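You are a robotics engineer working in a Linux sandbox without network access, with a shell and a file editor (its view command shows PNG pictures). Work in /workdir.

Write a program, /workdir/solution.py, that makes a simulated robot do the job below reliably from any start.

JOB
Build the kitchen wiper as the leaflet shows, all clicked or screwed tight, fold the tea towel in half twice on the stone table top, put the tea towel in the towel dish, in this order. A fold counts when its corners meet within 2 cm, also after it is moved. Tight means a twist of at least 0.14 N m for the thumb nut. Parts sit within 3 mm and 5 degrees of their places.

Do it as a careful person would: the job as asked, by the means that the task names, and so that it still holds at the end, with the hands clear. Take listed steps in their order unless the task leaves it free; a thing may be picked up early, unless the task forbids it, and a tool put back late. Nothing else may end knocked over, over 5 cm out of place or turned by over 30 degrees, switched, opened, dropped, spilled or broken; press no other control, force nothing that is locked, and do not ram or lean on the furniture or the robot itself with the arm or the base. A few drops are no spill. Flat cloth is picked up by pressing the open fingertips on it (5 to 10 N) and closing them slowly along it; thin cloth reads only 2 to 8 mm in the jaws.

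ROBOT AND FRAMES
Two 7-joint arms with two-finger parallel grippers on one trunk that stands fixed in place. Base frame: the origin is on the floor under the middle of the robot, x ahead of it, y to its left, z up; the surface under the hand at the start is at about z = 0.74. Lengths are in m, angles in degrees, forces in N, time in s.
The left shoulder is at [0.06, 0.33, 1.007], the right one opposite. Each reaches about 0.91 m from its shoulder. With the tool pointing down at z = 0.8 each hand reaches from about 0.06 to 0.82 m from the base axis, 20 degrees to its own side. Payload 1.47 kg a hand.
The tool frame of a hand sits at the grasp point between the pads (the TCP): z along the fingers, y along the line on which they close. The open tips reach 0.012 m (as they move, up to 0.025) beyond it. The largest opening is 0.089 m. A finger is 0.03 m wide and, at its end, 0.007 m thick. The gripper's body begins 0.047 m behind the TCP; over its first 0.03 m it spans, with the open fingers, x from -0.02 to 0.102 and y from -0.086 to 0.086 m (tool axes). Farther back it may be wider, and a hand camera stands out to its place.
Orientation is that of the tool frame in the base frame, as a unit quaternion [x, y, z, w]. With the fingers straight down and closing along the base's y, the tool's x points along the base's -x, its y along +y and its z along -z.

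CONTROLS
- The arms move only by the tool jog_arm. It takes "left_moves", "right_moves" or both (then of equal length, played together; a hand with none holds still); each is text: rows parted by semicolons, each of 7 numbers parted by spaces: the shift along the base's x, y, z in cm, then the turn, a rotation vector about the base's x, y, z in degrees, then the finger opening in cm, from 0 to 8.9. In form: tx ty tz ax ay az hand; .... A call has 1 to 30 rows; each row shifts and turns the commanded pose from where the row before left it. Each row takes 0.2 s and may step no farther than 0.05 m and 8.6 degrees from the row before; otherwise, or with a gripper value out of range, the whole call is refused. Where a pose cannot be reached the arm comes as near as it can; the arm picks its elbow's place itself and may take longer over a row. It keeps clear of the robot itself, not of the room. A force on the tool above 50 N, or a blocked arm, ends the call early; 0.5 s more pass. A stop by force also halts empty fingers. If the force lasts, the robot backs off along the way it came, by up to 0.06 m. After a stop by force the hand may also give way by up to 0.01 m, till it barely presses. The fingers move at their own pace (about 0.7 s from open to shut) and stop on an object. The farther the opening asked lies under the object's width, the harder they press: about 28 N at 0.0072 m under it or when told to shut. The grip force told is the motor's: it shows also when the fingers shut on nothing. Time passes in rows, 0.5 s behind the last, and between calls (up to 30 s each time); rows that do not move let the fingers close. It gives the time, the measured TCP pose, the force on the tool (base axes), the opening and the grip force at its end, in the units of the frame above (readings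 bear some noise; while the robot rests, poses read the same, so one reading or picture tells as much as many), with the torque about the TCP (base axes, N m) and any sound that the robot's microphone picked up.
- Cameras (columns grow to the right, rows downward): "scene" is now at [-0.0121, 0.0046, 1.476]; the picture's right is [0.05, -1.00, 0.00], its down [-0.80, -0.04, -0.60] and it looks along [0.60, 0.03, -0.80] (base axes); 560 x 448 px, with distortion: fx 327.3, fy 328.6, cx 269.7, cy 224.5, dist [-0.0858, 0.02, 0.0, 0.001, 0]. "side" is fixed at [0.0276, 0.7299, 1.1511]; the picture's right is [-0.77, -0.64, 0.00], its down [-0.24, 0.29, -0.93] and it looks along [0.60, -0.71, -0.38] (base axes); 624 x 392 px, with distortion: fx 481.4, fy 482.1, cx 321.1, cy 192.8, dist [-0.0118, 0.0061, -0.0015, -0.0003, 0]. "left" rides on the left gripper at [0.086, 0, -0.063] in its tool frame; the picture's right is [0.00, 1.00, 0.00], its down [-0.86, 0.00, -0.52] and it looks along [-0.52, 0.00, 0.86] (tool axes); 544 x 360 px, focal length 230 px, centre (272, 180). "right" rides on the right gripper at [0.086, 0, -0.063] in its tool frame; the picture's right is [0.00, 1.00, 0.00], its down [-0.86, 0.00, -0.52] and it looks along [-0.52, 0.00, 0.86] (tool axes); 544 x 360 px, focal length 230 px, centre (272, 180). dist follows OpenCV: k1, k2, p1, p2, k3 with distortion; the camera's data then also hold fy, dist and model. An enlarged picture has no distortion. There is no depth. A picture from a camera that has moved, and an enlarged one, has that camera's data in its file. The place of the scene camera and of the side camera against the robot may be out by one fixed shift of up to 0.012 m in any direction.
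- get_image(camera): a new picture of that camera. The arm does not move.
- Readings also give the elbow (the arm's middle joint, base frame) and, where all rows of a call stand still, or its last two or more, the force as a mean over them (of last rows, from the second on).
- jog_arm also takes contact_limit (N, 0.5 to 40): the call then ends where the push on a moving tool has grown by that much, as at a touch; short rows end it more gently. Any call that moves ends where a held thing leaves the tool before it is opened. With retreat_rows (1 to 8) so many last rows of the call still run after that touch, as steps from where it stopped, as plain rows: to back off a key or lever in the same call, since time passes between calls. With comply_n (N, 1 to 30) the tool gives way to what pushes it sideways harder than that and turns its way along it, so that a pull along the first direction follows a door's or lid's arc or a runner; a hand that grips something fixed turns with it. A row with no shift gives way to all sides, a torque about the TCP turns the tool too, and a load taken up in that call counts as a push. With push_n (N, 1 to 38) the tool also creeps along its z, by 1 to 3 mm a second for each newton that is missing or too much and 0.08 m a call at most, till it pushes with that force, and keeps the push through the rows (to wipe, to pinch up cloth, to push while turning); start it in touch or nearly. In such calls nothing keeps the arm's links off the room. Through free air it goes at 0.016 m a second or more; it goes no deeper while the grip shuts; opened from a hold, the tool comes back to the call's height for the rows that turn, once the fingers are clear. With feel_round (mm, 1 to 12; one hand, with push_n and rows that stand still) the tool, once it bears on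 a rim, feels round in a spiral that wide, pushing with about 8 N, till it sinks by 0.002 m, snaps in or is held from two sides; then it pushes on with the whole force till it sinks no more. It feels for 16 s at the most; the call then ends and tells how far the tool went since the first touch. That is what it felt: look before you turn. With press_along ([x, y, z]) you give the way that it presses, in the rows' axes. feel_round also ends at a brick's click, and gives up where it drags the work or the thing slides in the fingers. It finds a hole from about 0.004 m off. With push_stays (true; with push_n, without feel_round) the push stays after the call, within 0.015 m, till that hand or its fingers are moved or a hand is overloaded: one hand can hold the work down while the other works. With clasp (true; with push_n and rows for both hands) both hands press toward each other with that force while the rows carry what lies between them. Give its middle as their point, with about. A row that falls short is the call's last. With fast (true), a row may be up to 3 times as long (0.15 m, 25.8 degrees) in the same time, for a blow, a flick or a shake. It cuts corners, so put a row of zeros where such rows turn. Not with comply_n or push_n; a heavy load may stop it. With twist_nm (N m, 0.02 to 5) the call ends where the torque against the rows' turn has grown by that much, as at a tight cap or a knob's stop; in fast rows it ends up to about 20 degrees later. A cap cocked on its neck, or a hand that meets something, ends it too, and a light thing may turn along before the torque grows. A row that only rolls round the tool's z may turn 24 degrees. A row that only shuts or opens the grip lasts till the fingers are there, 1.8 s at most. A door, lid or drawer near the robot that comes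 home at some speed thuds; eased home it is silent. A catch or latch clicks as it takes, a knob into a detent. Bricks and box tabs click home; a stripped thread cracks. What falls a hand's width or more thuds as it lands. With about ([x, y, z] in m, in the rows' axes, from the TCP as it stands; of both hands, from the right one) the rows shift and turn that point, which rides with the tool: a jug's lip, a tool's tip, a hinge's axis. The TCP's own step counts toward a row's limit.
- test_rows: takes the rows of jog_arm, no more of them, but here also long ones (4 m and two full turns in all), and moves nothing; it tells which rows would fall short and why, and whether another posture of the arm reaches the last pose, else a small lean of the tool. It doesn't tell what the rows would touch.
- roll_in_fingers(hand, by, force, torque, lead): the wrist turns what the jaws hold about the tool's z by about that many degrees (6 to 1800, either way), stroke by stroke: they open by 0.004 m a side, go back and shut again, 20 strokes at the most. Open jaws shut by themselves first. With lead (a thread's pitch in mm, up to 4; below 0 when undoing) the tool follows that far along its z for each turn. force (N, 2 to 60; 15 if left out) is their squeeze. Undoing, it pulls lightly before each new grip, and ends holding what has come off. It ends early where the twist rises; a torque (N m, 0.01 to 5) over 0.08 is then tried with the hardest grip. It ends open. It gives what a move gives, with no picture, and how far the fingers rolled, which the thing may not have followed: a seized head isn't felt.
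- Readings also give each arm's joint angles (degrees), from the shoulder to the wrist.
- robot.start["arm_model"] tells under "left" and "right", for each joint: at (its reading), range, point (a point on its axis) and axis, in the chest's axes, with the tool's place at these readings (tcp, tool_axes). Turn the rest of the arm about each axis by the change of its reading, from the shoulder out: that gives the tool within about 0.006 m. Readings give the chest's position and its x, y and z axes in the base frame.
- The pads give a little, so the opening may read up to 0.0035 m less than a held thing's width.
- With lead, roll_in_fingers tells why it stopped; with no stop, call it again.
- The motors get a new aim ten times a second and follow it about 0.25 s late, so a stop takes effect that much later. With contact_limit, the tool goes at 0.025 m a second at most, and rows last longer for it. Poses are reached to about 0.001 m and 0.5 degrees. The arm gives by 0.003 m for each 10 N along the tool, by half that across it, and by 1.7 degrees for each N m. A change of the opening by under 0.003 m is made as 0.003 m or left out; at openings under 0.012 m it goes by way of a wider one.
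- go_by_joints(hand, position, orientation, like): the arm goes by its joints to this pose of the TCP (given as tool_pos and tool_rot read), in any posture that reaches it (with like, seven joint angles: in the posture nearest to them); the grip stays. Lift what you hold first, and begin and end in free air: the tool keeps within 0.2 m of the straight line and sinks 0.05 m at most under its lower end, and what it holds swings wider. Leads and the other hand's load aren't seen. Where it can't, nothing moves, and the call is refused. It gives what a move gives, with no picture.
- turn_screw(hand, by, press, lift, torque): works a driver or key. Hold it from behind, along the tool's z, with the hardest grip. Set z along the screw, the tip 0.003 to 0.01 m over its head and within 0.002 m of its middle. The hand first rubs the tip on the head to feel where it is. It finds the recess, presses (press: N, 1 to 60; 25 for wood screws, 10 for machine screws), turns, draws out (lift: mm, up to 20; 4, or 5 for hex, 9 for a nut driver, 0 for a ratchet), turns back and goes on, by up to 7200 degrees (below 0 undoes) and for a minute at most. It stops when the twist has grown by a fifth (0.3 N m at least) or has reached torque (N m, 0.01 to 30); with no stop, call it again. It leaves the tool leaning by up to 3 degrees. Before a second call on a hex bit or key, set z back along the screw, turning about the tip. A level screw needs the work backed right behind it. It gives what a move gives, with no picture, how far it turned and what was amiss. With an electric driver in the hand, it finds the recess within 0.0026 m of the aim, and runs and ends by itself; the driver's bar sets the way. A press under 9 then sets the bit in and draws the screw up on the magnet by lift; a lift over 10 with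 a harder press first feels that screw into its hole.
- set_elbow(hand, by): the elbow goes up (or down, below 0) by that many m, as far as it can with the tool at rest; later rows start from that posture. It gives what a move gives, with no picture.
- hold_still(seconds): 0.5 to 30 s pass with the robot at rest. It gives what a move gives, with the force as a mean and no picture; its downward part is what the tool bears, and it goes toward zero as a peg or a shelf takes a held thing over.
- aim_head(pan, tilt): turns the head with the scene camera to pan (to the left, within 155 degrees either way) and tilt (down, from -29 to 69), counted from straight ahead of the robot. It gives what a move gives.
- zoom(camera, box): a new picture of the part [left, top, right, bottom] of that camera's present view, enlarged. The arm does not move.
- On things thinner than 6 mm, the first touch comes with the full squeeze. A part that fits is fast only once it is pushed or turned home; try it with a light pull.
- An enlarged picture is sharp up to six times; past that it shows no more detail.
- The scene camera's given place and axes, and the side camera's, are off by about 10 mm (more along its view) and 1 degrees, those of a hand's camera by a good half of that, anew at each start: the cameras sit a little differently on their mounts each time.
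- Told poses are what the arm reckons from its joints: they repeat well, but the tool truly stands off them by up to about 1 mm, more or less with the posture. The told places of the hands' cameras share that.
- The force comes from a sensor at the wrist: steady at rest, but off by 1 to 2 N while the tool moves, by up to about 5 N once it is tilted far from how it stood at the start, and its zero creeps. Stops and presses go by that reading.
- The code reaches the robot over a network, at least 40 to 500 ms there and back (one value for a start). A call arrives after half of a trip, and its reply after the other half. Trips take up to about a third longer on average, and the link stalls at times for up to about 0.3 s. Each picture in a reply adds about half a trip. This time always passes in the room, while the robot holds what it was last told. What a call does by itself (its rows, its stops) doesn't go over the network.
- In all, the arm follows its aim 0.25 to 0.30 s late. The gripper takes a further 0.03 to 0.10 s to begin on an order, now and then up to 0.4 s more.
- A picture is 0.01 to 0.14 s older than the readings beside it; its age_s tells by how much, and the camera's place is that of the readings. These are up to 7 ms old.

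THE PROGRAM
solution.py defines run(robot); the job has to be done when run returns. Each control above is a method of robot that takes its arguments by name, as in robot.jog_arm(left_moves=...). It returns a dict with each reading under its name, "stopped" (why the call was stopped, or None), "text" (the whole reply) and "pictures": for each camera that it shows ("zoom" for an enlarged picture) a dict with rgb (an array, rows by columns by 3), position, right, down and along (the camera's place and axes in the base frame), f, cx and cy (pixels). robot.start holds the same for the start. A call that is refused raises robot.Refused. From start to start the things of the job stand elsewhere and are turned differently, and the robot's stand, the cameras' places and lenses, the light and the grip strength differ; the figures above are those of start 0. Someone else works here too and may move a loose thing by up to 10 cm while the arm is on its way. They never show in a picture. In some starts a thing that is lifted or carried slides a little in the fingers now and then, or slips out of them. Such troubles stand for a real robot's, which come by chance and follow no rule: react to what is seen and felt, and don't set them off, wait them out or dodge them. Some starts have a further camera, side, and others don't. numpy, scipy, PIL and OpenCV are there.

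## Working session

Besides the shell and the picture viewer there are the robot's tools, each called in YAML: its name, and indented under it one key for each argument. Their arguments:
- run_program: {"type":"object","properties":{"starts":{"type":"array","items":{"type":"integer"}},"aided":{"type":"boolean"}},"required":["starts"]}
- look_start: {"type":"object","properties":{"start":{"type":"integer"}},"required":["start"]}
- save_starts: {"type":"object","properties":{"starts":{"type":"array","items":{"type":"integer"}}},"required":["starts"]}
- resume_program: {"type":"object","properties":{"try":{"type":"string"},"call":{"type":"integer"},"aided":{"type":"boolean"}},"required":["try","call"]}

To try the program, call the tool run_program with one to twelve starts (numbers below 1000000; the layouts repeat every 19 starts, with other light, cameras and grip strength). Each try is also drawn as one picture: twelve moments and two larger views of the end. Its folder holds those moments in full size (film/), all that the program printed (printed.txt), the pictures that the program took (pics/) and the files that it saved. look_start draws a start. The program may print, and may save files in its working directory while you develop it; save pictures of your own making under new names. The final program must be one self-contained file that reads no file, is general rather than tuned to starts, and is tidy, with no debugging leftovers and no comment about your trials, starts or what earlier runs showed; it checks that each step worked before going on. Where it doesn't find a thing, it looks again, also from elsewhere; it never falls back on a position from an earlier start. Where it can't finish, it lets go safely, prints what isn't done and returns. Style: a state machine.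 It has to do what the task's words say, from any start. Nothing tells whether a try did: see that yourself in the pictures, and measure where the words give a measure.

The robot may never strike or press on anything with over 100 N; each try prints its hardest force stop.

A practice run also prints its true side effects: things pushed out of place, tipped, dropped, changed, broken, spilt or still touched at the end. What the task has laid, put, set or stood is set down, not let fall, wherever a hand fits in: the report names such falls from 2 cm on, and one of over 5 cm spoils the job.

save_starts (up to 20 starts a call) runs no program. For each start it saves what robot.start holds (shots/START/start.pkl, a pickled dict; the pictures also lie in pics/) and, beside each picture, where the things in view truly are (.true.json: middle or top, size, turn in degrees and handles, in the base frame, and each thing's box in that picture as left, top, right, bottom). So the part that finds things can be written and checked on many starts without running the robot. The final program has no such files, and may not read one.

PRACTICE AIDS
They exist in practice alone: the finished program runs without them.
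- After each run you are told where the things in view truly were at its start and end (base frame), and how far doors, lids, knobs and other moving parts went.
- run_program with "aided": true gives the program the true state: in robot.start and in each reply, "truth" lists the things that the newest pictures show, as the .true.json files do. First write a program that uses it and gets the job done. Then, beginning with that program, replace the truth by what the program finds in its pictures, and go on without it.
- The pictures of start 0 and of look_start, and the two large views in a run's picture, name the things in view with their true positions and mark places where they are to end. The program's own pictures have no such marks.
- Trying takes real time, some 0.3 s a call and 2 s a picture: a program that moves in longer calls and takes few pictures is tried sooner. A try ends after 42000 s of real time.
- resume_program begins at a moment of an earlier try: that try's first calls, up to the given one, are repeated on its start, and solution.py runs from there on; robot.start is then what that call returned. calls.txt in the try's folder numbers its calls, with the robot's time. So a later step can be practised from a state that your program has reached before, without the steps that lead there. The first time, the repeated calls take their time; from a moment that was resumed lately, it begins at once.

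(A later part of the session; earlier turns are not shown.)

```bash
cd /workdir/dev; sed -n 119,134p p3_parts.py; sed -n 150,415p p3_parts.py; grep -h -B1 "slipped out" ../runs/06[3-9]_start*/log.txt | grep -v -e '^--' | cut -c1-140
```

```text
@dataclass(eq=False)
class Part:
    kind: Kind
    frame: Frame
    merit: float = 0.0

    @property
    def middle(self):
        return self.frame.world(np.array([*self.kind.grip_point, self.kind.height / 2]) * MM)

    @property
    def solids(self):
        return [self.frame.world(points) for points in self.kind.body]

    """

    kind: Kind
    place: tuple
    turns: tuple
    entry: float
    rest: float
    aside: tuple = (0, 0, 0)
    press_at: tuple = (0, 0, 0)

    def frames(self, head):
        return [head @ Frame.level(np.array(self.place) * MM, turn) for turn in self.turns]

    @property
    def solids(self):
        return Part(self.kind, self.frames(NO_ERROR)[0]).solids


ANY_TURN = (0, 90, 180, 270)
SEATS = [Seat(STRIP, (0, 0, 7), (0,), 27, 3, (0, -48, 0)),
         Seat(BAR, (0, 0, 11), (0, 180), 23, 8, (0, -48, 0)),
         *(Seat(BUTTON, (x, 0, 19), (90, 270), 7, 3.5) for x in (-68, 68, -108, 108)),
         Seat(HANDLE, (0, 0, 0), (0,), 15, 3, (0, -110, 25)),
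         *(Seat(NUT, (x, 0, 24), ANY_TURN, 10, 8) for x in STUDS),
         *(Seat(PAD, (0, y, 24), (90, 270), 5, 3) for y in PAD_PEGS),
         Seat(EYELET, (0, EYE, 6), (90, 270), 10, 7.5, press_at=(0, 6, 0))]
HANDLE_STEP = [seat.kind for seat in SEATS].index(HANDLE)


def work_kind(count):
    """The wiper after so many steps, known by the outline of its uppermost long parts."""
    if count == 0:
        return HEAD
    added = [solid for seat in SEATS[:count] for solid in seat.solids]
    small = [solid for seat in SEATS[:count] if seat.kind.is_round for solid in seat.solids]
    posts = [stud(x, 11) for x in STUDS] + [peg(x, 11) for x in PEGS]
    wiper = replace(HEAD, name="wiper", body=HEAD.body + added, grip_floor=21)
    if count == 1:
        shape = Shape([block((-120.5, 120.5), (-28, 17), (11,)), added[1]], (BLUE,), blinds=posts,
                      details=[Shape([peg(x, 11) for x in PEGS], (RED,))])
        return replace(wiper, shape=shape, colour="blue", height=11, reversible=False)
    if count <= HANDLE_STEP:
        details = [Shape([stud(x, 19) for x in STUDS], (STEEL,)), Shape(small, (DARK,))][:1 + bool(small)]
        return replace(wiper, shape=Shape([SEATED_BAR], (RED,), blinds=posts + small, details=details), height=19)
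    shape = Shape([SEATED_BAR] + HANDLE_SOLIDS, (RED,), blinds=posts + small,
                  details=[Shape(small[:4], (DARK,))], play=1.5 * MM)
    if count == HANDLE_STEP + 1:
        return replace(wiper, shape=shape, height=20, long_axis=90, grip_floor=26, reversible=False)
    return replace(HANDLE, name="wiper", body=wiper.body, shape=shape)


WORK_KINDS = [work_kind(count) for count in range(len(SEATS) + 1)]


def bearer_shape(step):
    """The outline of what bears the seat of a step; the handle has some play on the studs."""
    whole = WORK_KINDS[step].shape
    if step <= HANDLE_STEP:
        return whole
    if SEATS[step].kind is NUT:
        return replace(whole, solids=[SEATED_BAR], blinds=whole.blinds + HANDLE_SOLIDS, play=0.0)
    return Shape(HANDLE_SOLIDS, (RED,), blinds=whole.blinds + [SEATED_BAR])


# ---------------------------------------------------------------- finding things


def disc(radius):
    span = np.arange(-math.ceil(radius), math.ceil(radius) + 1)
    return (np.hypot(*np.meshgrid(span, span)) <= radius).astype(np.uint8)


class Plan:
    """A view redrawn as seen from straight above; rows run along x and columns along y."""

    def __init__(self, view, low, high, z, step=MM, blinds=()):
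        self.low, self.z, self.step = np.array(low[:2], float), z, step
        rows, columns = (np.arange(a, b, step) for a, b in zip(low[:2], high[:2]))
        points = np.stack(np.broadcast_arrays(rows[:, None], columns, z), axis=-1)
        u, v = np.moveaxis(view.project(points).astype(np.float32), -1, 0)
        free = np.full(view.rgb.shape[:2], 255, np.uint8)
        for blind in [*view.blinds, *blinds]:
            cv2.fillConvexPoly(free, np.clip(view.hull(blind), -2e4, 2e4).astype(np.int32), 0)
        rays = points - view.camera.pos
        self.slant = np.hypot(rays[..., 0], rays[..., 1]) / -rays[..., 2]
        self.seen = (self.slant < 2.2) & (cv2.remap(free, u, v, cv2.INTER_LINEAR) == 255)
        shrink = max(0.5, 0.4 * step / view.pixel_size(view.on_level(view.size / 2, z)))
        self.raw = cv2.remap(cv2.GaussianBlur(view.colour, (0, 0), shrink), u, v, cv2.INTER_LINEAR)
        self.colour = self.raw / self.bare_top()

    def take_in(self, other):
        """Take over what another plan of the same area shows from more nearly above."""
        better = other.seen & (~self.seen | (other.slant < self.slant))
        for layer in ("raw", "colour", "slant", "seen"):
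            getattr(self, layer)[better] = getattr(other, layer)[better]
        return self

    def bare_top(self):
        """The colour that the table top has at each place, shadows included."""
        red, green, blue = np.moveaxis(self.raw, -1, 0)
        stone = self.seen & (green > 0.62) & (abs(red - green) < 0.08) & (abs(blue - green + 0.03) < 0.1)
        size = (int(0.07 / self.step) | 1,) * 2
        weight = stone.astype(np.float32)
        total = cv2.blur(self.raw * weight[..., None], size)
        return (total + 0.02) / (cv2.blur(weight, size)[..., None] + 0.02)

    def point(self, column, row):
        return np.array([*(self.low + self.step * np.array([row, column])), self.z])

    def points(self, mask):
        return np.c_[self.low + self.step * np.argwhere(mask), np.full(int(mask.sum()), self.z)]

    def pixels(self, points):
        return ((np.asarray(points)[..., :2] - self.low) / self.step)[..., ::-1]

    def under(self, points):
        """The mask of what lies under the convex hull of the points."""
        hull = cv2.convexHull(self.pixels(points).round().astype(np.int32))
        return cv2.fillConvexPoly(np.zeros(self.seen.shape, np.uint8), hull, 1) > 0

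    def sample(self, mask, points):
        """A mask's values at these points; it is empty beyond the plan."""
        columns, rows = np.moveaxis(self.pixels(points), -1, 0)
        return ndimage.map_coordinates(mask, [rows, columns], order=0)

    def mask(self, colour):
        red, green, blue = np.moveaxis(self.colour, -1, 0)
        if colour == "red":
            found = (red - green > 0.3) & (green - blue < 0.28) & (red > 1.45 * green)
        elif colour == "yellow":
            found = (green - blue > 0.28) & (red > 0.97 * green)
        elif colour == "blue":
            found = blue - red > 0.09 + 0.05 * green
        elif colour == "green":
            found = (green - red > 0.025 * (green + 0.1)) & (green - blue > 0.11 * (green + 0.1)) & (green < 0.8)
        elif colour == "dull":
            found = (green < 0.68) & (red < green + 0.06)
        elif colour == "black":
            found = (self.colour.max(axis=2) < 0.58) & (red < green + 0.1) & (blue > 0.8 * green)
        else:
            found = self.white_rings()
        return found & self.seen

    def white_rings(self):
        """Discs round the places where a bright ring encloses a darker hole."""
        light = self.colour[..., 2] * 0.5 + self.colour[..., 1] * 0.5
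        scale = MM / self.step
        hole, inner, outer = (np.pad(disc(r * scale), math.ceil(10 * scale) - math.ceil(r * scale))
                              .astype(np.float32) for r in (3, 6, 10))
        band = (outer - inner) / (outer - inner).sum()
        rim = cv2.filter2D(light, -1, band)
        unevenness = np.sqrt(np.maximum(cv2.filter2D(light ** 2, -1, band) - rim ** 2, 0))
        depth = rim - cv2.filter2D(light, -1, hole / hole.sum())
        tint = cv2.filter2D(abs(self.colour[..., 0] - self.colour[..., 2]), -1, band)
        cores = (rim > 1.04) & (depth > 0.2 + unevenness) & (tint < 0.2)
        return cv2.dilate(cores.astype(np.uint8), disc(9 * scale)) > 0


def blobs(mask, smallest, largest=np.inf):
    """The connected patches of a mask whose area in pixels lies between the bounds."""
    count, labels, stats, _ = cv2.connectedComponentsWithStats(mask.astype(np.uint8))
    return [labels == index for index in range(1, count)
            if smallest <= stats[index, cv2.CC_STAT_AREA] <= largest]


def round_guesses(kind, plan):
    radius = kind.grip_width / 2 * MM / plan.step
    mask = cv2.morphologyEx(plan.mask(kind.colour).astype(np.uint8), cv2.MORPH_CLOSE, disc(radius / 3))
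    mask = cv2.morphologyEx(mask, cv2.MORPH_OPEN, disc(radius / 2))
    for blob in blobs(mask, 1.2 * radius ** 2, 9 * radius ** 2):
        yield Frame.level(at_height(plan.points(blob).mean(axis=0), TABLE_Z))


def main_directions(plan, blob):
    """The bearings of a patch's long axis and of its longest straight sides."""
    points = plan.points(blob)[:, :2]
    directions = [bearing(np.linalg.eigh(np.cov(points.T))[1][:, 1])]
    contour = max(cv2.findContours(blob.astype(np.uint8), cv2.RETR_EXTERNAL, cv2.CHAIN_APPROX_NONE)[0], key=len)
    corners = cv2.approxPolyDP(contour, 6 * MM / plan.step, True)[:, 0, ::-1] * plan.step
    for side in sorted(np.roll(corners, 1, axis=0) - corners, key=np.linalg.norm, reverse=True)[:6]:
        if np.linalg.norm(side) > 0.06 and all(abs(wrap(bearing(side) - known, 180)) > 4 for known in directions):
            directions.append(bearing(side))
    return directions


def long_guesses(kind, plan):
    """Slide the part's footprint over each large patch of its colour."""
    mask = cv2.morphologyEx(plan.mask(kind.colour).astype(np.uint8), cv2.MORPH_CLOSE, disc(2 * MM / plan.step))
    half = round(0.21 / plan.step)
    for blob in blobs(mask, 0.0025 / plan.step ** 2):
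        signs = np.where(blob, 1.0, -1.0 * (plan.seen & (mask == 0))).astype(np.float32)
        left, top, width, height = cv2.boundingRect(blob.astype(np.uint8))
        signs = np.pad(signs, 2 * half)[top:top + height + 4 * half, left:left + width + 4 * half]
        guesses = []
        for direction, flip in itertools.product(main_directions(plan, blob), (0, 180)):
            turn = Frame.level([0, 0, 0], direction - kind.long_axis + flip)
            footprint = np.zeros((2 * half + 1,) * 2, np.uint8)
            for solid in kind.shape.solids:
                pixels = turn.world(solid)[:, 1::-1] / plan.step + half
                cv2.fillConvexPoly(footprint, pixels[hull_order(pixels)].round().astype(np.int32), 1)
            stencil = 1.5 * footprint - 0.5 * cv2.dilate(footprint, disc(8 * MM / plan.step))
            scores = cv2.matchTemplate(signs, stencil.astype(np.float32), cv2.TM_CCORR)
            _, score, _, (column, row) = cv2.minMaxLoc(scores / abs(stencil).sum())
            place = plan.point(left + column - half, top + row - half)
            guesses.append((score, Frame(at_height(place, TABLE_Z), turn.axes)))
        guesses.sort(key=lambda guess: -guess[0])
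        for score, frame in guesses[:1 if kind.long_axis else 4]:
            if score > max(0.42, guesses[0][0] - 0.15):
                yield frame


def has_studs(view, frame):
    """Tells the head, with two grey studs among its red pegs, from the clamp bar."""
    def redness(xs):
        pixels = view.project(frame.world(block(xs, (0,), (11, 14, 17))))
        columns, rows = pixels[view.shows(pixels)].round().astype(int).T
        red, green, _ = view.colour[rows, columns].T
        return np.mean((red - green) / (red + green + 0.1)) if len(rows) else np.nan
    return bool(redness(PEGS) - redness(STUDS) > 0.17)


def find_parts(view, kinds, low, high, blinds=(), freedom=ON_TABLE):
    """The parts of these kinds that the view shows between two corners of the table."""
    found, plans = [], {}
    for kind in kinds:
        z = TABLE_Z + (kind.height if kind is EYELET or not kind.is_round else kind.height / 2) * MM
        style = (round(z / 0.01), MM if kind.is_round else 2 * MM)
        if style not in plans:
            plans[style] = Plan(view, low, high, z, style[1], blinds)
        guesses = (round_guesses if kind.is_round else long_guesses)(kind, plans[style])
        parts = [Part(kind, *fit_shape(kind.shape, guess, [view], freedom,
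                                       (2.5 if kind.is_round else 6) * MM, blinds)) for guess in guesses]
        for part in sorted(parts, key=lambda part: -part.merit):
            repeated = any(other.kind is kind and distance(other.middle, part.middle) < 0.02 for other in found)
            mistaken = kind in (HEAD, BAR) and has_studs(view, part.frame) != (kind is HEAD)
            if part.merit > 0.5 and not repeated and not mistaken:
                found.append(part)
    return found


def mount_error(parts, views, measured=False):
    """How a hand camera really sits, so that all its views agree on where the parts lie.

    The parts' places are solved for as well, unless they have been measured before.
    """
    matches = []
    for (index, part), view in itertools.product(enumerate(parts), views):
        frame, merit = fit_shape(part.kind.shape, part.frame, [view], (20, 20, 15, 0.7, 0.7, 10), 12 * MM)
        match = Match.find(view, part.kind.shape, frame, MM)
        if merit > 0.6 and len(match.points) > 60:
            matches.append((index, match))

    def misses(values):
        error = nudged(NO_ERROR, values[:6])
        placed = [nudged(part.frame, [0, 0, 0, 0, 0, 0] if measured else [x, y, 0, 0, 0, yaw])
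                  for part, (x, y, yaw) in zip(parts, values[6:].reshape(-1, 3))]
        return np.concatenate([match.misses(placed[index], match.view.told @ error) for index, match in matches]
                              + [0.01 * values])

    if len({match.view.told.pos.tobytes() for _, match in matches}) < (2 if measured else 3):
        raise Setback("too few clear views to find out how the hand camera sits")
    values = optimize.least_squares(misses, np.zeros(6 + 3 * len(parts)), loss="soft_l1").x
    result = optimize.least_squares(misses, values, loss="cauchy", f_scale=0.5)
    if np.median(abs(result.fun)) > 0.6:
        raise Setback("the views of the hand camera do not agree")
    return nudged(NO_ERROR, result.x[:6])
67 t130.1 jog_ l 19  [0.559  0.1029 0.8119] y94.5 l0.4 F [0.2 0.3 0.2] Tz -0.01 g 0.0152 0.2 J-4/31 stopped in row 19 (left hand): the held 
SETBACK the clamp bar slipped out of the fingers
77 t143.8 jog_ l 27  [0.6018 0.2768 0.797 ] y-89.0 l0.2 F [-0.3 -0.5  0.2] Tz -0.01 g 0.02 0.1 J-14/21 stopped in row 10 (left hand): the he
SETBACK the clamp bar slipped out of the fingers
112 t189.5 jog_ l 23  [0.4724 0.07   0.7935] y-155.2 l0.2 F [ 0.2  0.1 -0.1] Tz -0.01 g 0.0082 0.9 J-93/123 stopped in row 16 (left hand): t
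SETBACK the black button slipped out of the fingers
78 t150.7 jog_ r 23  [ 0.6663 -0.1315  0.8106] y-158.0 l5.3 F [0.3 0.  0.4] Tz -0.01 g 0.0207 0.0 J9/12 stopped in row 9 (right hand): the h
SETBACK the clamp bar slipped out of the fingers
293 t494.4 jog_ l 21  [0.5002 0.3376 0.7941] y178.2 l0.3 F [ 0.  -0.4 -0.5] Tz 0.02 g 0.0128 0.0 J-10/9 stopped in row 13 (left hand): the h
SETBACK the thumb nut slipped out of the fingers
310 t467.7 jog_ l 28  [0.5763 0.4325 0.7774] y-144.8 l0.2 F [0.6 0.  1.7] Tz -0.04 g 0.0135 0.2 J7/-19 stopped in row 7 (left hand): the hel
SETBACK the thumb nut slipped out of the fingers
```

```bash
cd /workdir/dev; ls; wc -l p*.py; cat mk.sh
```

```text
after.py
cyc.py
ends.py
g1.pkl
g2.pkl
geo.pkl
geo1.py
geo2.py
geo3.py
geo4.py
hauls.py
kin.py
lg.sh
lib.py
mk.sh
mont.py
old4
old5
old6
old7
old8
p0_head.py
p1_motion.py
p2_vision.py
p3_parts.py
p4_bench.py
p5_hands.py
p6_wiper.py
p70_cloth.py
p71_towel.py
p72_fold.py
p8_survey.py
p9_job.py
res.sh
stows.py
sub.py
sumry.sh
t_a.py
t_b.py
t_c.py
t_cl.py
t_d.py
t_d2.py
t_dec.py
t_det.py
t_dish.py
t_e.py
t_env.py
t_f.py
t_fake.py
t_ff.py
t_g.py
t_geo.py
t_gr.py
t_h.py
t_h2.py
t_h3.py
t_i.py
t_j.py
t_k.py
t_lay.py
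t_lift.py
t_site.py
t_sp.py
t_tow.py
t_tw0.py
t_tw1.py
x1.py
x2.py
x3.py
x4.py
x5.py
x6.py
x7.py
x8.py
x_base.py
xdev.py
xe.py
xh.py
xj.py
xk.py
xl.py
xo.py
xs.py
xt.py
   101 p0_head.py
   262 p1_motion.py
   248 p2_vision.py
   415 p3_parts.py
   214 p4_bench.py
   250 p5_hands.py
   341 p6_wiper.py
   190 p70_cloth.py
   494 p71_towel.py
   399 p72_fold.py
    79 p8_survey.py
   221 p9_job.py
  3214 total
#!/bin/bash
# mk.sh files... ; CK=path embeds a checkpoint
cd /workdir/dev; cat p[0-9]*.py "$@" > ../solution.py
if [ $# -gt 0 ]; then if [ -n "$CK" ]; then echo "CK='$(base64 -w0 /workdir/runs/$CK)'" >> ../solution.py; else echo "CK=None" >> ../solution.py; fi; fi
python3 -m py_compile ../solution.py
```

```bash
cd /workdir/dev; cat xdev.py xj.py xo.py; cat p9_job.py
```

```text
# ---- dev wrapper
import pickle, sys, io, base64, types, re, time
np.set_printoptions(precision=4,suppress=True,linewidth=200)
def truth(b,name): return [t for t in b.readings.get('truth',[]) if t['name']==name]
def extra(r):
    t=' | '.join(l for l in r['text'].split('\n') if not any(l.startswith(k) for k in('left_','right_','chest','head pan','time_s','truth')) and 'joints allow' not in l)
    return t.replace('the force on the tool changed by as much as was asked; the commanded pose now lies on the row\'s line, as far along as the tool got','TOUCH')
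COUNT=[0]
LOG=open('log.txt','w')
def log(*a):
    print(*a,file=LOG); LOG.flush()
_call=Body.call
def _logged(self,control,**k):
    r=_call(self,control,**k)
    self.count=COUNT[0]=getattr(self,'count',0)+1
    if control in('zoom','get_image'):
        log(self.count,control,k.get('camera'),k.get('box')); return r
    sides=[s for s in('left','right') if s+'_moves' in k or k.get('hand')==s]
    o={a:b for a,b in k.items() if not a.endswith('_moves') and a not in('hand','like','orientation','position')}
    for s in sides:
        a=getattr(self,s); y,l=yaw_and_lean(a.pose)
        log(self.count,'t%.1f'%r['time_s'],control[:4],s[0],k.get(s+'_moves','').count(';')+1,o or '',a.pose.pos,'y%.1f l%.1f'%(y,np.linalg.norm(l)),'F',a.force.round(1),'Tz',a.reading('torque')[2],'g',a.width,a.reading('finger_force'),'J%.0f/%.0f'%tuple(a.reading('joint angles')[0:3:2]),extra(r))
    return r
Body.call=_logged
_fit=fit_shape
def draw(view,items,name):
    if not DRAW: return
    im=np.clip(view.colour*140,0,255).astype(np.uint8); im=cv2.resize(im,None,fx=1.5,fy=1.5,interpolation=cv2.INTER_CUBIC)
    for shape,frame,*bl in items:
        for p in view.outline(shape,frame,*bl)[3]:
            cv2.circle(im,tuple(np.round(((p+0.5)*1.5-0.5)*8).astype(int).tolist()),6,(0,255,0),-1,cv2.LINE_AA,3)
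    cv2.imwrite(name,im[...,::-1])
def _kinds(): return {'dish':DISH,**{'k%d'%i:k for i,k in enumerate(KINDS)},**{'w%d'%i:k for i,k in enumerate(WORK_KINDS) if i},**{'s%d'%i:k for i,k in enumerate(SEATS)}}
def _module():
    m=types.ModuleType(__name__); m.__dict__.update(globals()); sys.modules[__name__]=m
def save(obj,body,tag=''):
    _module(); ids={id(v):k for k,v in _kinds().items()}; ids[id(body.robot)]='robot'
    class P(pickle.Pickler):
        def persistent_id(s,o): return ids.get(id(o))
    body.readings.pop('pictures',None)
    with open('ck%04d.pkl'%body.count,'wb') as f: P(f).dump(obj)
    log('CHECKPOINT',body.count,tag)
def load(path,robot):
    _module(); table={**_kinds(),'robot':robot}
    class U(pickle.Unpickler):
        def persistent_load(s,k): return table[k]
    return U(io.BytesIO(base64.b64decode(path))).load()
def report(b,bench):
    for p in bench.things:
        t=[t for t in truth(b,p.kind.name) if distance(t['centre'],p.middle)<0.04]
        log('  ',p.kind.name,p.frame.pos,round(p.frame.yaw,1),round(p.merit,2),[(x['centre'],x['yaw'],x['tilt']) for x in t])
import traceback
SHOT=[0]; T0=[]
def corners(b):
    t=truth(b,'tea towel')
    return (np.array(t[0]['own_corners']),t[0]) if t else (None,None)
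def shot(b,tag):
    if not SHOTS: return
    SHOT[0]+=1; cam='side' if 'side' in b.robot.start['pictures'] and SHOTS=='side' else 'scene'
    v=View(b.call('get_image',camera=cam)['pictures'][cam]); c,t=corners(b)
    if c is not None: log('CORNERS',tag,((c-[0,0,0.74])*1000).round().astype(int).tolist(),'tip',(tip_of(b.right.pose)*1000-[0,0,740]).round(),b.right.width)
    p=np.mean([a.pose.pos for a in b.arms if a.holds_something] or [b.right.pose.pos],axis=0)
    if c is not None: p=(p+c.mean(axis=0))/2
    u=v.project(p); w=min(0.25*v.focal/v.camera.local(p)[2],v.size[1]/1.6-1); h=w*.8
    u=np.clip(u,[w,h],v.size-[w,h]); pic=b.call('zoom',camera=cam,box=[round(u[0]-w),round(u[1]-h),round(u[0]+w),round(u[1]+h)])['pictures']['zoom']
    cv2.imwrite('s%02d_%s.png'%(SHOT[0],tag),cv2.resize(np.asarray(pic['rgb'])[...,2::-1],(480,384),interpolation=cv2.INTER_AREA))
def gaps(b,tag,haul):
    if 'truth' not in b.robot.start: return
    b.call('get_image',camera='scene'); c,t=corners(b); tip=tip_of(b.right.pose); d=truth(b,'towel dish')
    if c is None: return
    D=max(np.linalg.norm(p-q) for p in c for q in c)
    log('LAY',tag,'max %.0f'%(D*1000),'ahead',((c-tip)@heading(haul.course)*1000).round(),'side',((c-tip)@heading(haul.course+90)*1000).round(),'z',((c[:,2]-0.74)*1000).round(),b.right.width,d and d[0].get('top',d[0].get('centre'))[:2])
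def seen(b,cl):
    try: _seen(b,cl)
    except Exception: log(traceback.format_exc())
def _seen(b,cl):
    SHOT[0]+=1; pl=cl.plan; im=np.clip(pl.raw*200,0,255).astype(np.uint8); im[~pl.seen]=0
    for q in pl.pixels(cl.outline[::2]).round().astype(int): im[q[1],q[0]]=(255,255,0)
    P=lambda p:tuple(pl.pixels(p).round().astype(int).tolist())
    for k in cl.corners:
        cv2.line(im,P(k.pos),P(k.pos+0.02*k.onward),(255,0,0),1); cv2.line(im,P(k.pos),P(k.pos+0.02*k.backward),(0,0,255),1)
    c,t=corners(b); txt='%.2f '%cl.lies_open
    if t:
        for i,q in enumerate(c): cv2.circle(im,P(q),2,[(255,0,0),(0,255,255),(0,0,255),(255,0,255)][i],-1)
        D=lambda i,j:round(1000*np.linalg.norm(c[i]-c[j])); d=[D(0,1),D(2,3),D(1,2),D(0,3),D(0,2),D(1,3)]
        log('RESULT seen',cl.middle[:2].round(3),'open %.2f/%.2f'%(cl.lies_open,t['lies_open']),'merits',[(round(float(k.merit),2),round(1000*distance(k.pos,cl.outline[cl.nearest(k.pos)]),1)) for k in cl.corners],'edges',len(cl.edges),'true',d,'top',round(t['top_z']*1000-740)); txt+=str(d)
    else: log('RESULT seen',cl.middle[:2].round(3),'open %.2f/0'%cl.lies_open,'merits',[round(float(k.merit),2) for k in cl.corners])
    np.savez_compressed('s%02d_plan.npz'%SHOT[0],raw=np.clip(pl.raw*160,0,255).astype(np.uint8),colour=np.clip(pl.colour*160,0,255).astype(np.uint8),seen=pl.seen,mask=cl.mask,low=pl.low,z=pl.z,true=c if t else 0)
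    for k in cl.bends: cv2.circle(im,P(k.pos),4,(255,128,0),1)
    m=np.array(P(cl.middle)); h=240; im=np.pad(im,((h,h),(h,h),(0,0)))[m[1]+20:m[1]+2*h-20,m[0]:m[0]+2*h]
    im=np.ascontiguousarray(im[::-1,::-1]); cv2.putText(im,txt,(4,434),0,0.5,(255,0,0),1); cv2.imwrite('s%02d_seen.png'%SHOT[0],im[...,::-1])
def _wrap(name):
    f=getattr(Job,name)
    def g(self):
        if name in CKS and hasattr(self.body,'count'):
            keep=self.folder.fingers.cloth; self.folder.fingers.cloth=None; save(self,self.body,name); self.folder.fingers.cloth=keep
        if name=='find_dish': T0.append(self.body.readings['time_s'])
        log('STATE',name,self.builder.step,self.part.kind.name if self.part and name in('shift_part','take_part') else '')
        if name in('spread_towel','smooth_towel') and self.body.readings['time_s']>T0[0]+TMAX: print('TMAX'); return State.GIVE_UP
        if name==STOP[0]:
            STOP[1]-=1
            if STOP[1]<0: return State.DONE
        try: r=f(self)
        except Setback as e:
            log('SETBACK',e)
            if STOP[2]: shot(self.body,'setback'); print(e); return State.DONE
            raise
        if name in('survey','recover'): report(self.body,self.bench)
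        return r
    setattr(Job,name,g)
CKS=('plan','recover','look_at_towel','set_wiper_aside','find_dish')
for _s in State:
    if hasattr(Job,_s.name.lower()) and _s.name!='GIVE_UP': _wrap(_s.name.lower())
def run(robot):
    job=load(CK,robot) if CK else Job(robot)
    if CK:
        job.state=State[job.state.name]
        if not hasattr(job.bench,'left_end') or job.bench.left_end is None: job.bench.left_end=0.62
        if not isinstance(job.bench.dish,Part): job.bench.dish=Part(DISH,Frame.level(at_height(job.bench.dish.mean(axis=0),TABLE_Z)))
        if not hasattr(job,'folder'): job.folder=Folder(job.hands)
        for a,b in ((job,Job.__new__(Job)),(job.folder,Folder(job.hands))):
            for k,v in b.__dict__.items(): a.__dict__.setdefault(k,v)
        job.__dict__.setdefault('towel_looks',0); job.__dict__.setdefault('wiper_is_aside',(FIRST or job.state.name) in ('FIND_DISH','LOOK_AT_TOWEL'))
        if FIRST: job.state=State[FIRST]
    variant(robot); job.run()
def views(b,tag):
    """pictures of the held towel from the other hand"""
    L=b.left; tip=tip_of(b.right.pose); y=yaw_and_lean(b.right.pose)[0]
    SHOT[0]+=1; pic=b.call('get_image',camera='right')['pictures']['right']
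    cv2.imwrite('s%02d_%s.png'%(SHOT[0],tag),cv2.resize(np.asarray(pic['rgb'])[...,2::-1],(544,360),interpolation=cv2.INTER_AREA))
SHOTS=False; DRAW=False; STOP=[None,0,False]; FIRST=None; TMAX=1250
CYC=[0,0,0]
def variant(robot):
    CYC[1]=round(robot.start['left_tool_pos'][0]*1e4)
_lat=Job.look_at_towel
def _look(self):
    global SCOOP_BITE,SCOOP_OPENING,SCOOP_LEAN,SCOOP_PRESS
    F=self.folder
    if CYC[0]<12: F.scoops=0
    r=_lat(self)
    if r in (State.STOW_TOWEL,State.EVEN_OUT_TOWEL):
        v=(CYC[0]*(1,5)[CYC[1]//6%2]+CYC[1])%6; CYC[0]+=1
        SCOOP_BITE=(0.021,0.028,0.04)[v%3]; SCOOP_OPENING=SCOOP_BITE+0.012
        SCOOP_LEAN,SCOOP_PRESS=((4,0.0),(1.5,0.0025))[v%2]; log('VARIANT',SCOOP_BITE,SCOOP_LEAN)
        if CYC[0]<=12: return State.EVEN_OUT_TOWEL
    if r is State.DONE and not CYC[2]:
        CYC[2]=1; log('FIRSTDONE'); return State.LIFT_TOWEL_OUT
    return r
Job.look_at_towel=_look
_eo=Job.even_out_towel
def _even(self):
    _eo(self); return State.LOOK_AT_TOWEL
Job.even_out_towel=_even


# ---------------------------------------------------------------- the state machine

State = enum.Enum("State", "SURVEY PLAN SHIFT_PART LAY_PART_DOWN MOVE_WORK TAKE_PART FIT_PART PRESS_PART SCREW_PART CHECK_PART "
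                           "NEXT_STEP RECOVER FIND_ON_WORK SET_WIPER_ASIDE FIND_DISH LOOK_AT_TOWEL SPREAD_TOWEL SMOOTH_TOWEL TOW_TOWEL "
                           "FOLD_LENGTHWISE FOLD_CROSSWISE STOW_TOWEL LIFT_TOWEL_OUT DONE GIVE_UP")
MAX_SETBACKS, MAX_TOWEL_LOOKS = 6, 70


class Job:
    """Each state is the method of its name; it returns the next state or raises a Setback."""

    def __init__(self, robot):
        self.body, self.bench = Body(robot), Bench()
        self.hands = Hands(self.body, self.bench)
        self.surveyor, self.builder = Surveyor(self.hands), Builder(self.hands)
        self.folder = Folder(self.hands)
        self.state = State.SURVEY
        self.surveyed = self.wiper_is_aside = False
        self.part = None
        self.setbacks = self.towel_looks = 0

    def run(self):
        while self.state not in (State.DONE, State.GIVE_UP):
            try:
                self.state = getattr(self, self.state.name.lower())()
            except Setback as setback:
                print(f"Setback in {self.state.name}: {setback}.")
                self.setbacks += 1
                self.state = State.RECOVER if self.setbacks <= MAX_SETBACKS else State.GIVE_UP
        if self.state is State.GIVE_UP:
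            self.give_up()
        else:
            print("The wiper is built, and the folded tea towel lies in its dish.")

    def survey(self):
        self.surveyor.first_look()
        self.surveyed = True
        return State.PLAN

    def plan(self):
        """Choose what to do next for the current step of the leaflet."""
        builder, bench = self.builder, self.bench
        if builder.step == len(SEATS):
            return State.SET_WIPER_ASIDE
        if builder.site is None:
            builder.choose_site()
        on_site = builder.work_is_on_site()
        wanted = builder.next_part()
        blocking = [part for part in builder.in_the_way(builder.site)
                    if not (part is wanted and (on_site or part.kind is HANDLE))]
        if blocking:
            self.part = blocking[0]
            return State.SHIFT_PART
        if not on_site:
            return State.MOVE_WORK
        self.part = wanted
        return State.TAKE_PART

    def shift_part(self):
        self.hands.pick(self.part, self.builder.fetching_grasp)
        return State.LAY_PART_DOWN

    def lay_part_down(self):
        self.hands.put_down(self.builder.free_spot(self.hands.load))
        return State.PLAN

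    def move_work(self):
        self.builder.move_work()
        return State.PLAN

    def take_part(self):
        self.hands.pick(self.part, self.builder.best_grasp)
        return State.FIT_PART if self.hands.load.fits else State.LAY_PART_DOWN

    def fit_part(self):
        builder, arm = self.builder, self.builder.arm
        for _ in range(3):
            if builder.insert(builder.bring()):
                break
            arm.back_off(0.02)
        else:
            raise Setback(f"the {self.part.kind.name} does not go on")
        self.bench.parts.remove(self.part)
        if self.part.kind is NUT:
            return State.SCREW_PART
        self.hands.let_go()
        arm.back_off(0.03)
        if self.part.kind in SNAP_KINDS:
            return State.NEXT_STEP if builder.snapped else State.PRESS_PART
        return State.CHECK_PART

    def press_part(self):
        if not self.builder.press_home():
            raise Setback(f"the {self.builder.seat.kind.name} did not snap in")
        return State.NEXT_STEP

    def screw_part(self):
        builder = self.builder
        builder.screw_down()
        builder.arm.back_off(0.025)
        excess = builder.feel_top()
        builder.arm.back_off(0.03)
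        if abs(excess) > 2 * MM:
            raise Setback("the thumb nut is stuck above its place")
        return State.NEXT_STEP

    def check_part(self):
        if not self.builder.sits_on_work():
            raise Lost(f"the {self.builder.seat.kind.name} is not in its place")
        return State.NEXT_STEP

    def next_step(self):
        self.setbacks = 0
        self.builder.advance()
        return State.PLAN

    def set_wiper_aside(self):
        self.builder.set_aside()
        self.wiper_is_aside = True
        return State.FIND_DISH

    def find_dish(self):
        self.folder.find_dish()
        return State.LOOK_AT_TOWEL

    def look_at_towel(self):
        """Choose what to do next from how the towel lies."""
        folder = self.folder
        folder.look()
        self.towel_looks += 1
        self.setbacks = 0
        excess = folder.excess() if folder.folds else np.inf
        if folder.folds == 2 and folder.share_in_dish == 1 and excess < 0.0095:
            return State.DONE
        if self.towel_looks > MAX_TOWEL_LOOKS:
            return State.GIVE_UP
        if folder.folds == 2 and folder.share_in_dish < 0.3 and excess < 0.0075 and folder.scoops < MAX_SCOOPS:
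            return State.STOW_TOWEL
        if folder.folds == 2 or folder.share_in_dish >= 0.3:
            return State.LIFT_TOWEL_OUT
        if folder.folds == 1 and excess < 0.005:
            return State.FOLD_CROSSWISE
        folder.folds = 0
        return State.SMOOTH_TOWEL if folder.can_be_smoothed() else State.SPREAD_TOWEL

    def lift_towel_out(self):
        self.folder.lift_out()
        return State.FIND_DISH

    def spread_towel(self):
        self.folder.open_up()
        return State.LOOK_AT_TOWEL

    def smooth_towel(self):
        folder = self.folder
        if (folder.overhangs and folder.tow(folder.crease_places(0.024)[0])) or folder.smooth():
            return State.LOOK_AT_TOWEL
        return State.FOLD_LENGTHWISE if folder.lies_flat() else State.TOW_TOWEL

    def fold_lengthwise(self):
        return State.LOOK_AT_TOWEL if self.folder.fold_lengthwise() else State.TOW_TOWEL

    def tow_towel(self):
        folder = self.folder
        return State.LOOK_AT_TOWEL if folder.tow(folder.crease_places(0.024)[0]) else State.SPREAD_TOWEL

    def fold_crosswise(self):
        self.folder.fold_crosswise()
        return State.FIND_DISH

    def stow_towel(self):
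        self.folder.stow()
        return State.FIND_DISH

    def recover(self):
        """Empty the hands safely and look at everything again."""
        self.empty_hands()
        if not self.surveyed:
            return State.SURVEY
        if self.wiper_is_aside:
            return State.FIND_DISH
        self.surveyor.look_again(self.builder.step)
        self.builder.site = None
        return State.FIND_ON_WORK if self.builder.part_is_unaccounted_for() else State.PLAN

    def empty_hands(self):
        hands = self.hands
        try:
            if self.wiper_is_aside:
                self.folder.fingers.put_down()
            elif hands.load and grips(hands.load.arm, hands.load.part.kind):
                hands.put_down(hands.load.part.frame)
        finally:
            hands.load = None
            for arm in self.body.arms:
                hands.get_clear(arm)

    def give_up(self):
        """Let go safely, and tell what is not done."""
        try:
            self.empty_hands()
        except Setback as setback:
            print(f"Setback while letting go: {setback}.")
        undone = [f"fitting the {seat.kind.name}" for seat in SEATS[self.builder.step:]]
        undone += ["the first fold", "the second fold"][self.folder.folds:]
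        print("Not done:", ", ".join([*undone, "putting the tea towel in its dish."]))

    def find_on_work(self):
        """A part that is no longer on the table may already sit on the work."""
        builder, kind = self.builder, self.builder.seat.kind
        builder.go_to_seat()
        if not builder.sits_on_work():
            raise Lost(f"a {kind.name} is missing")
        self.body.sounds.clear()
        return State.SCREW_PART if kind is NUT else State.PRESS_PART if kind in SNAP_KINDS else State.NEXT_STEP


def run(robot):
    Job(robot).run()
```

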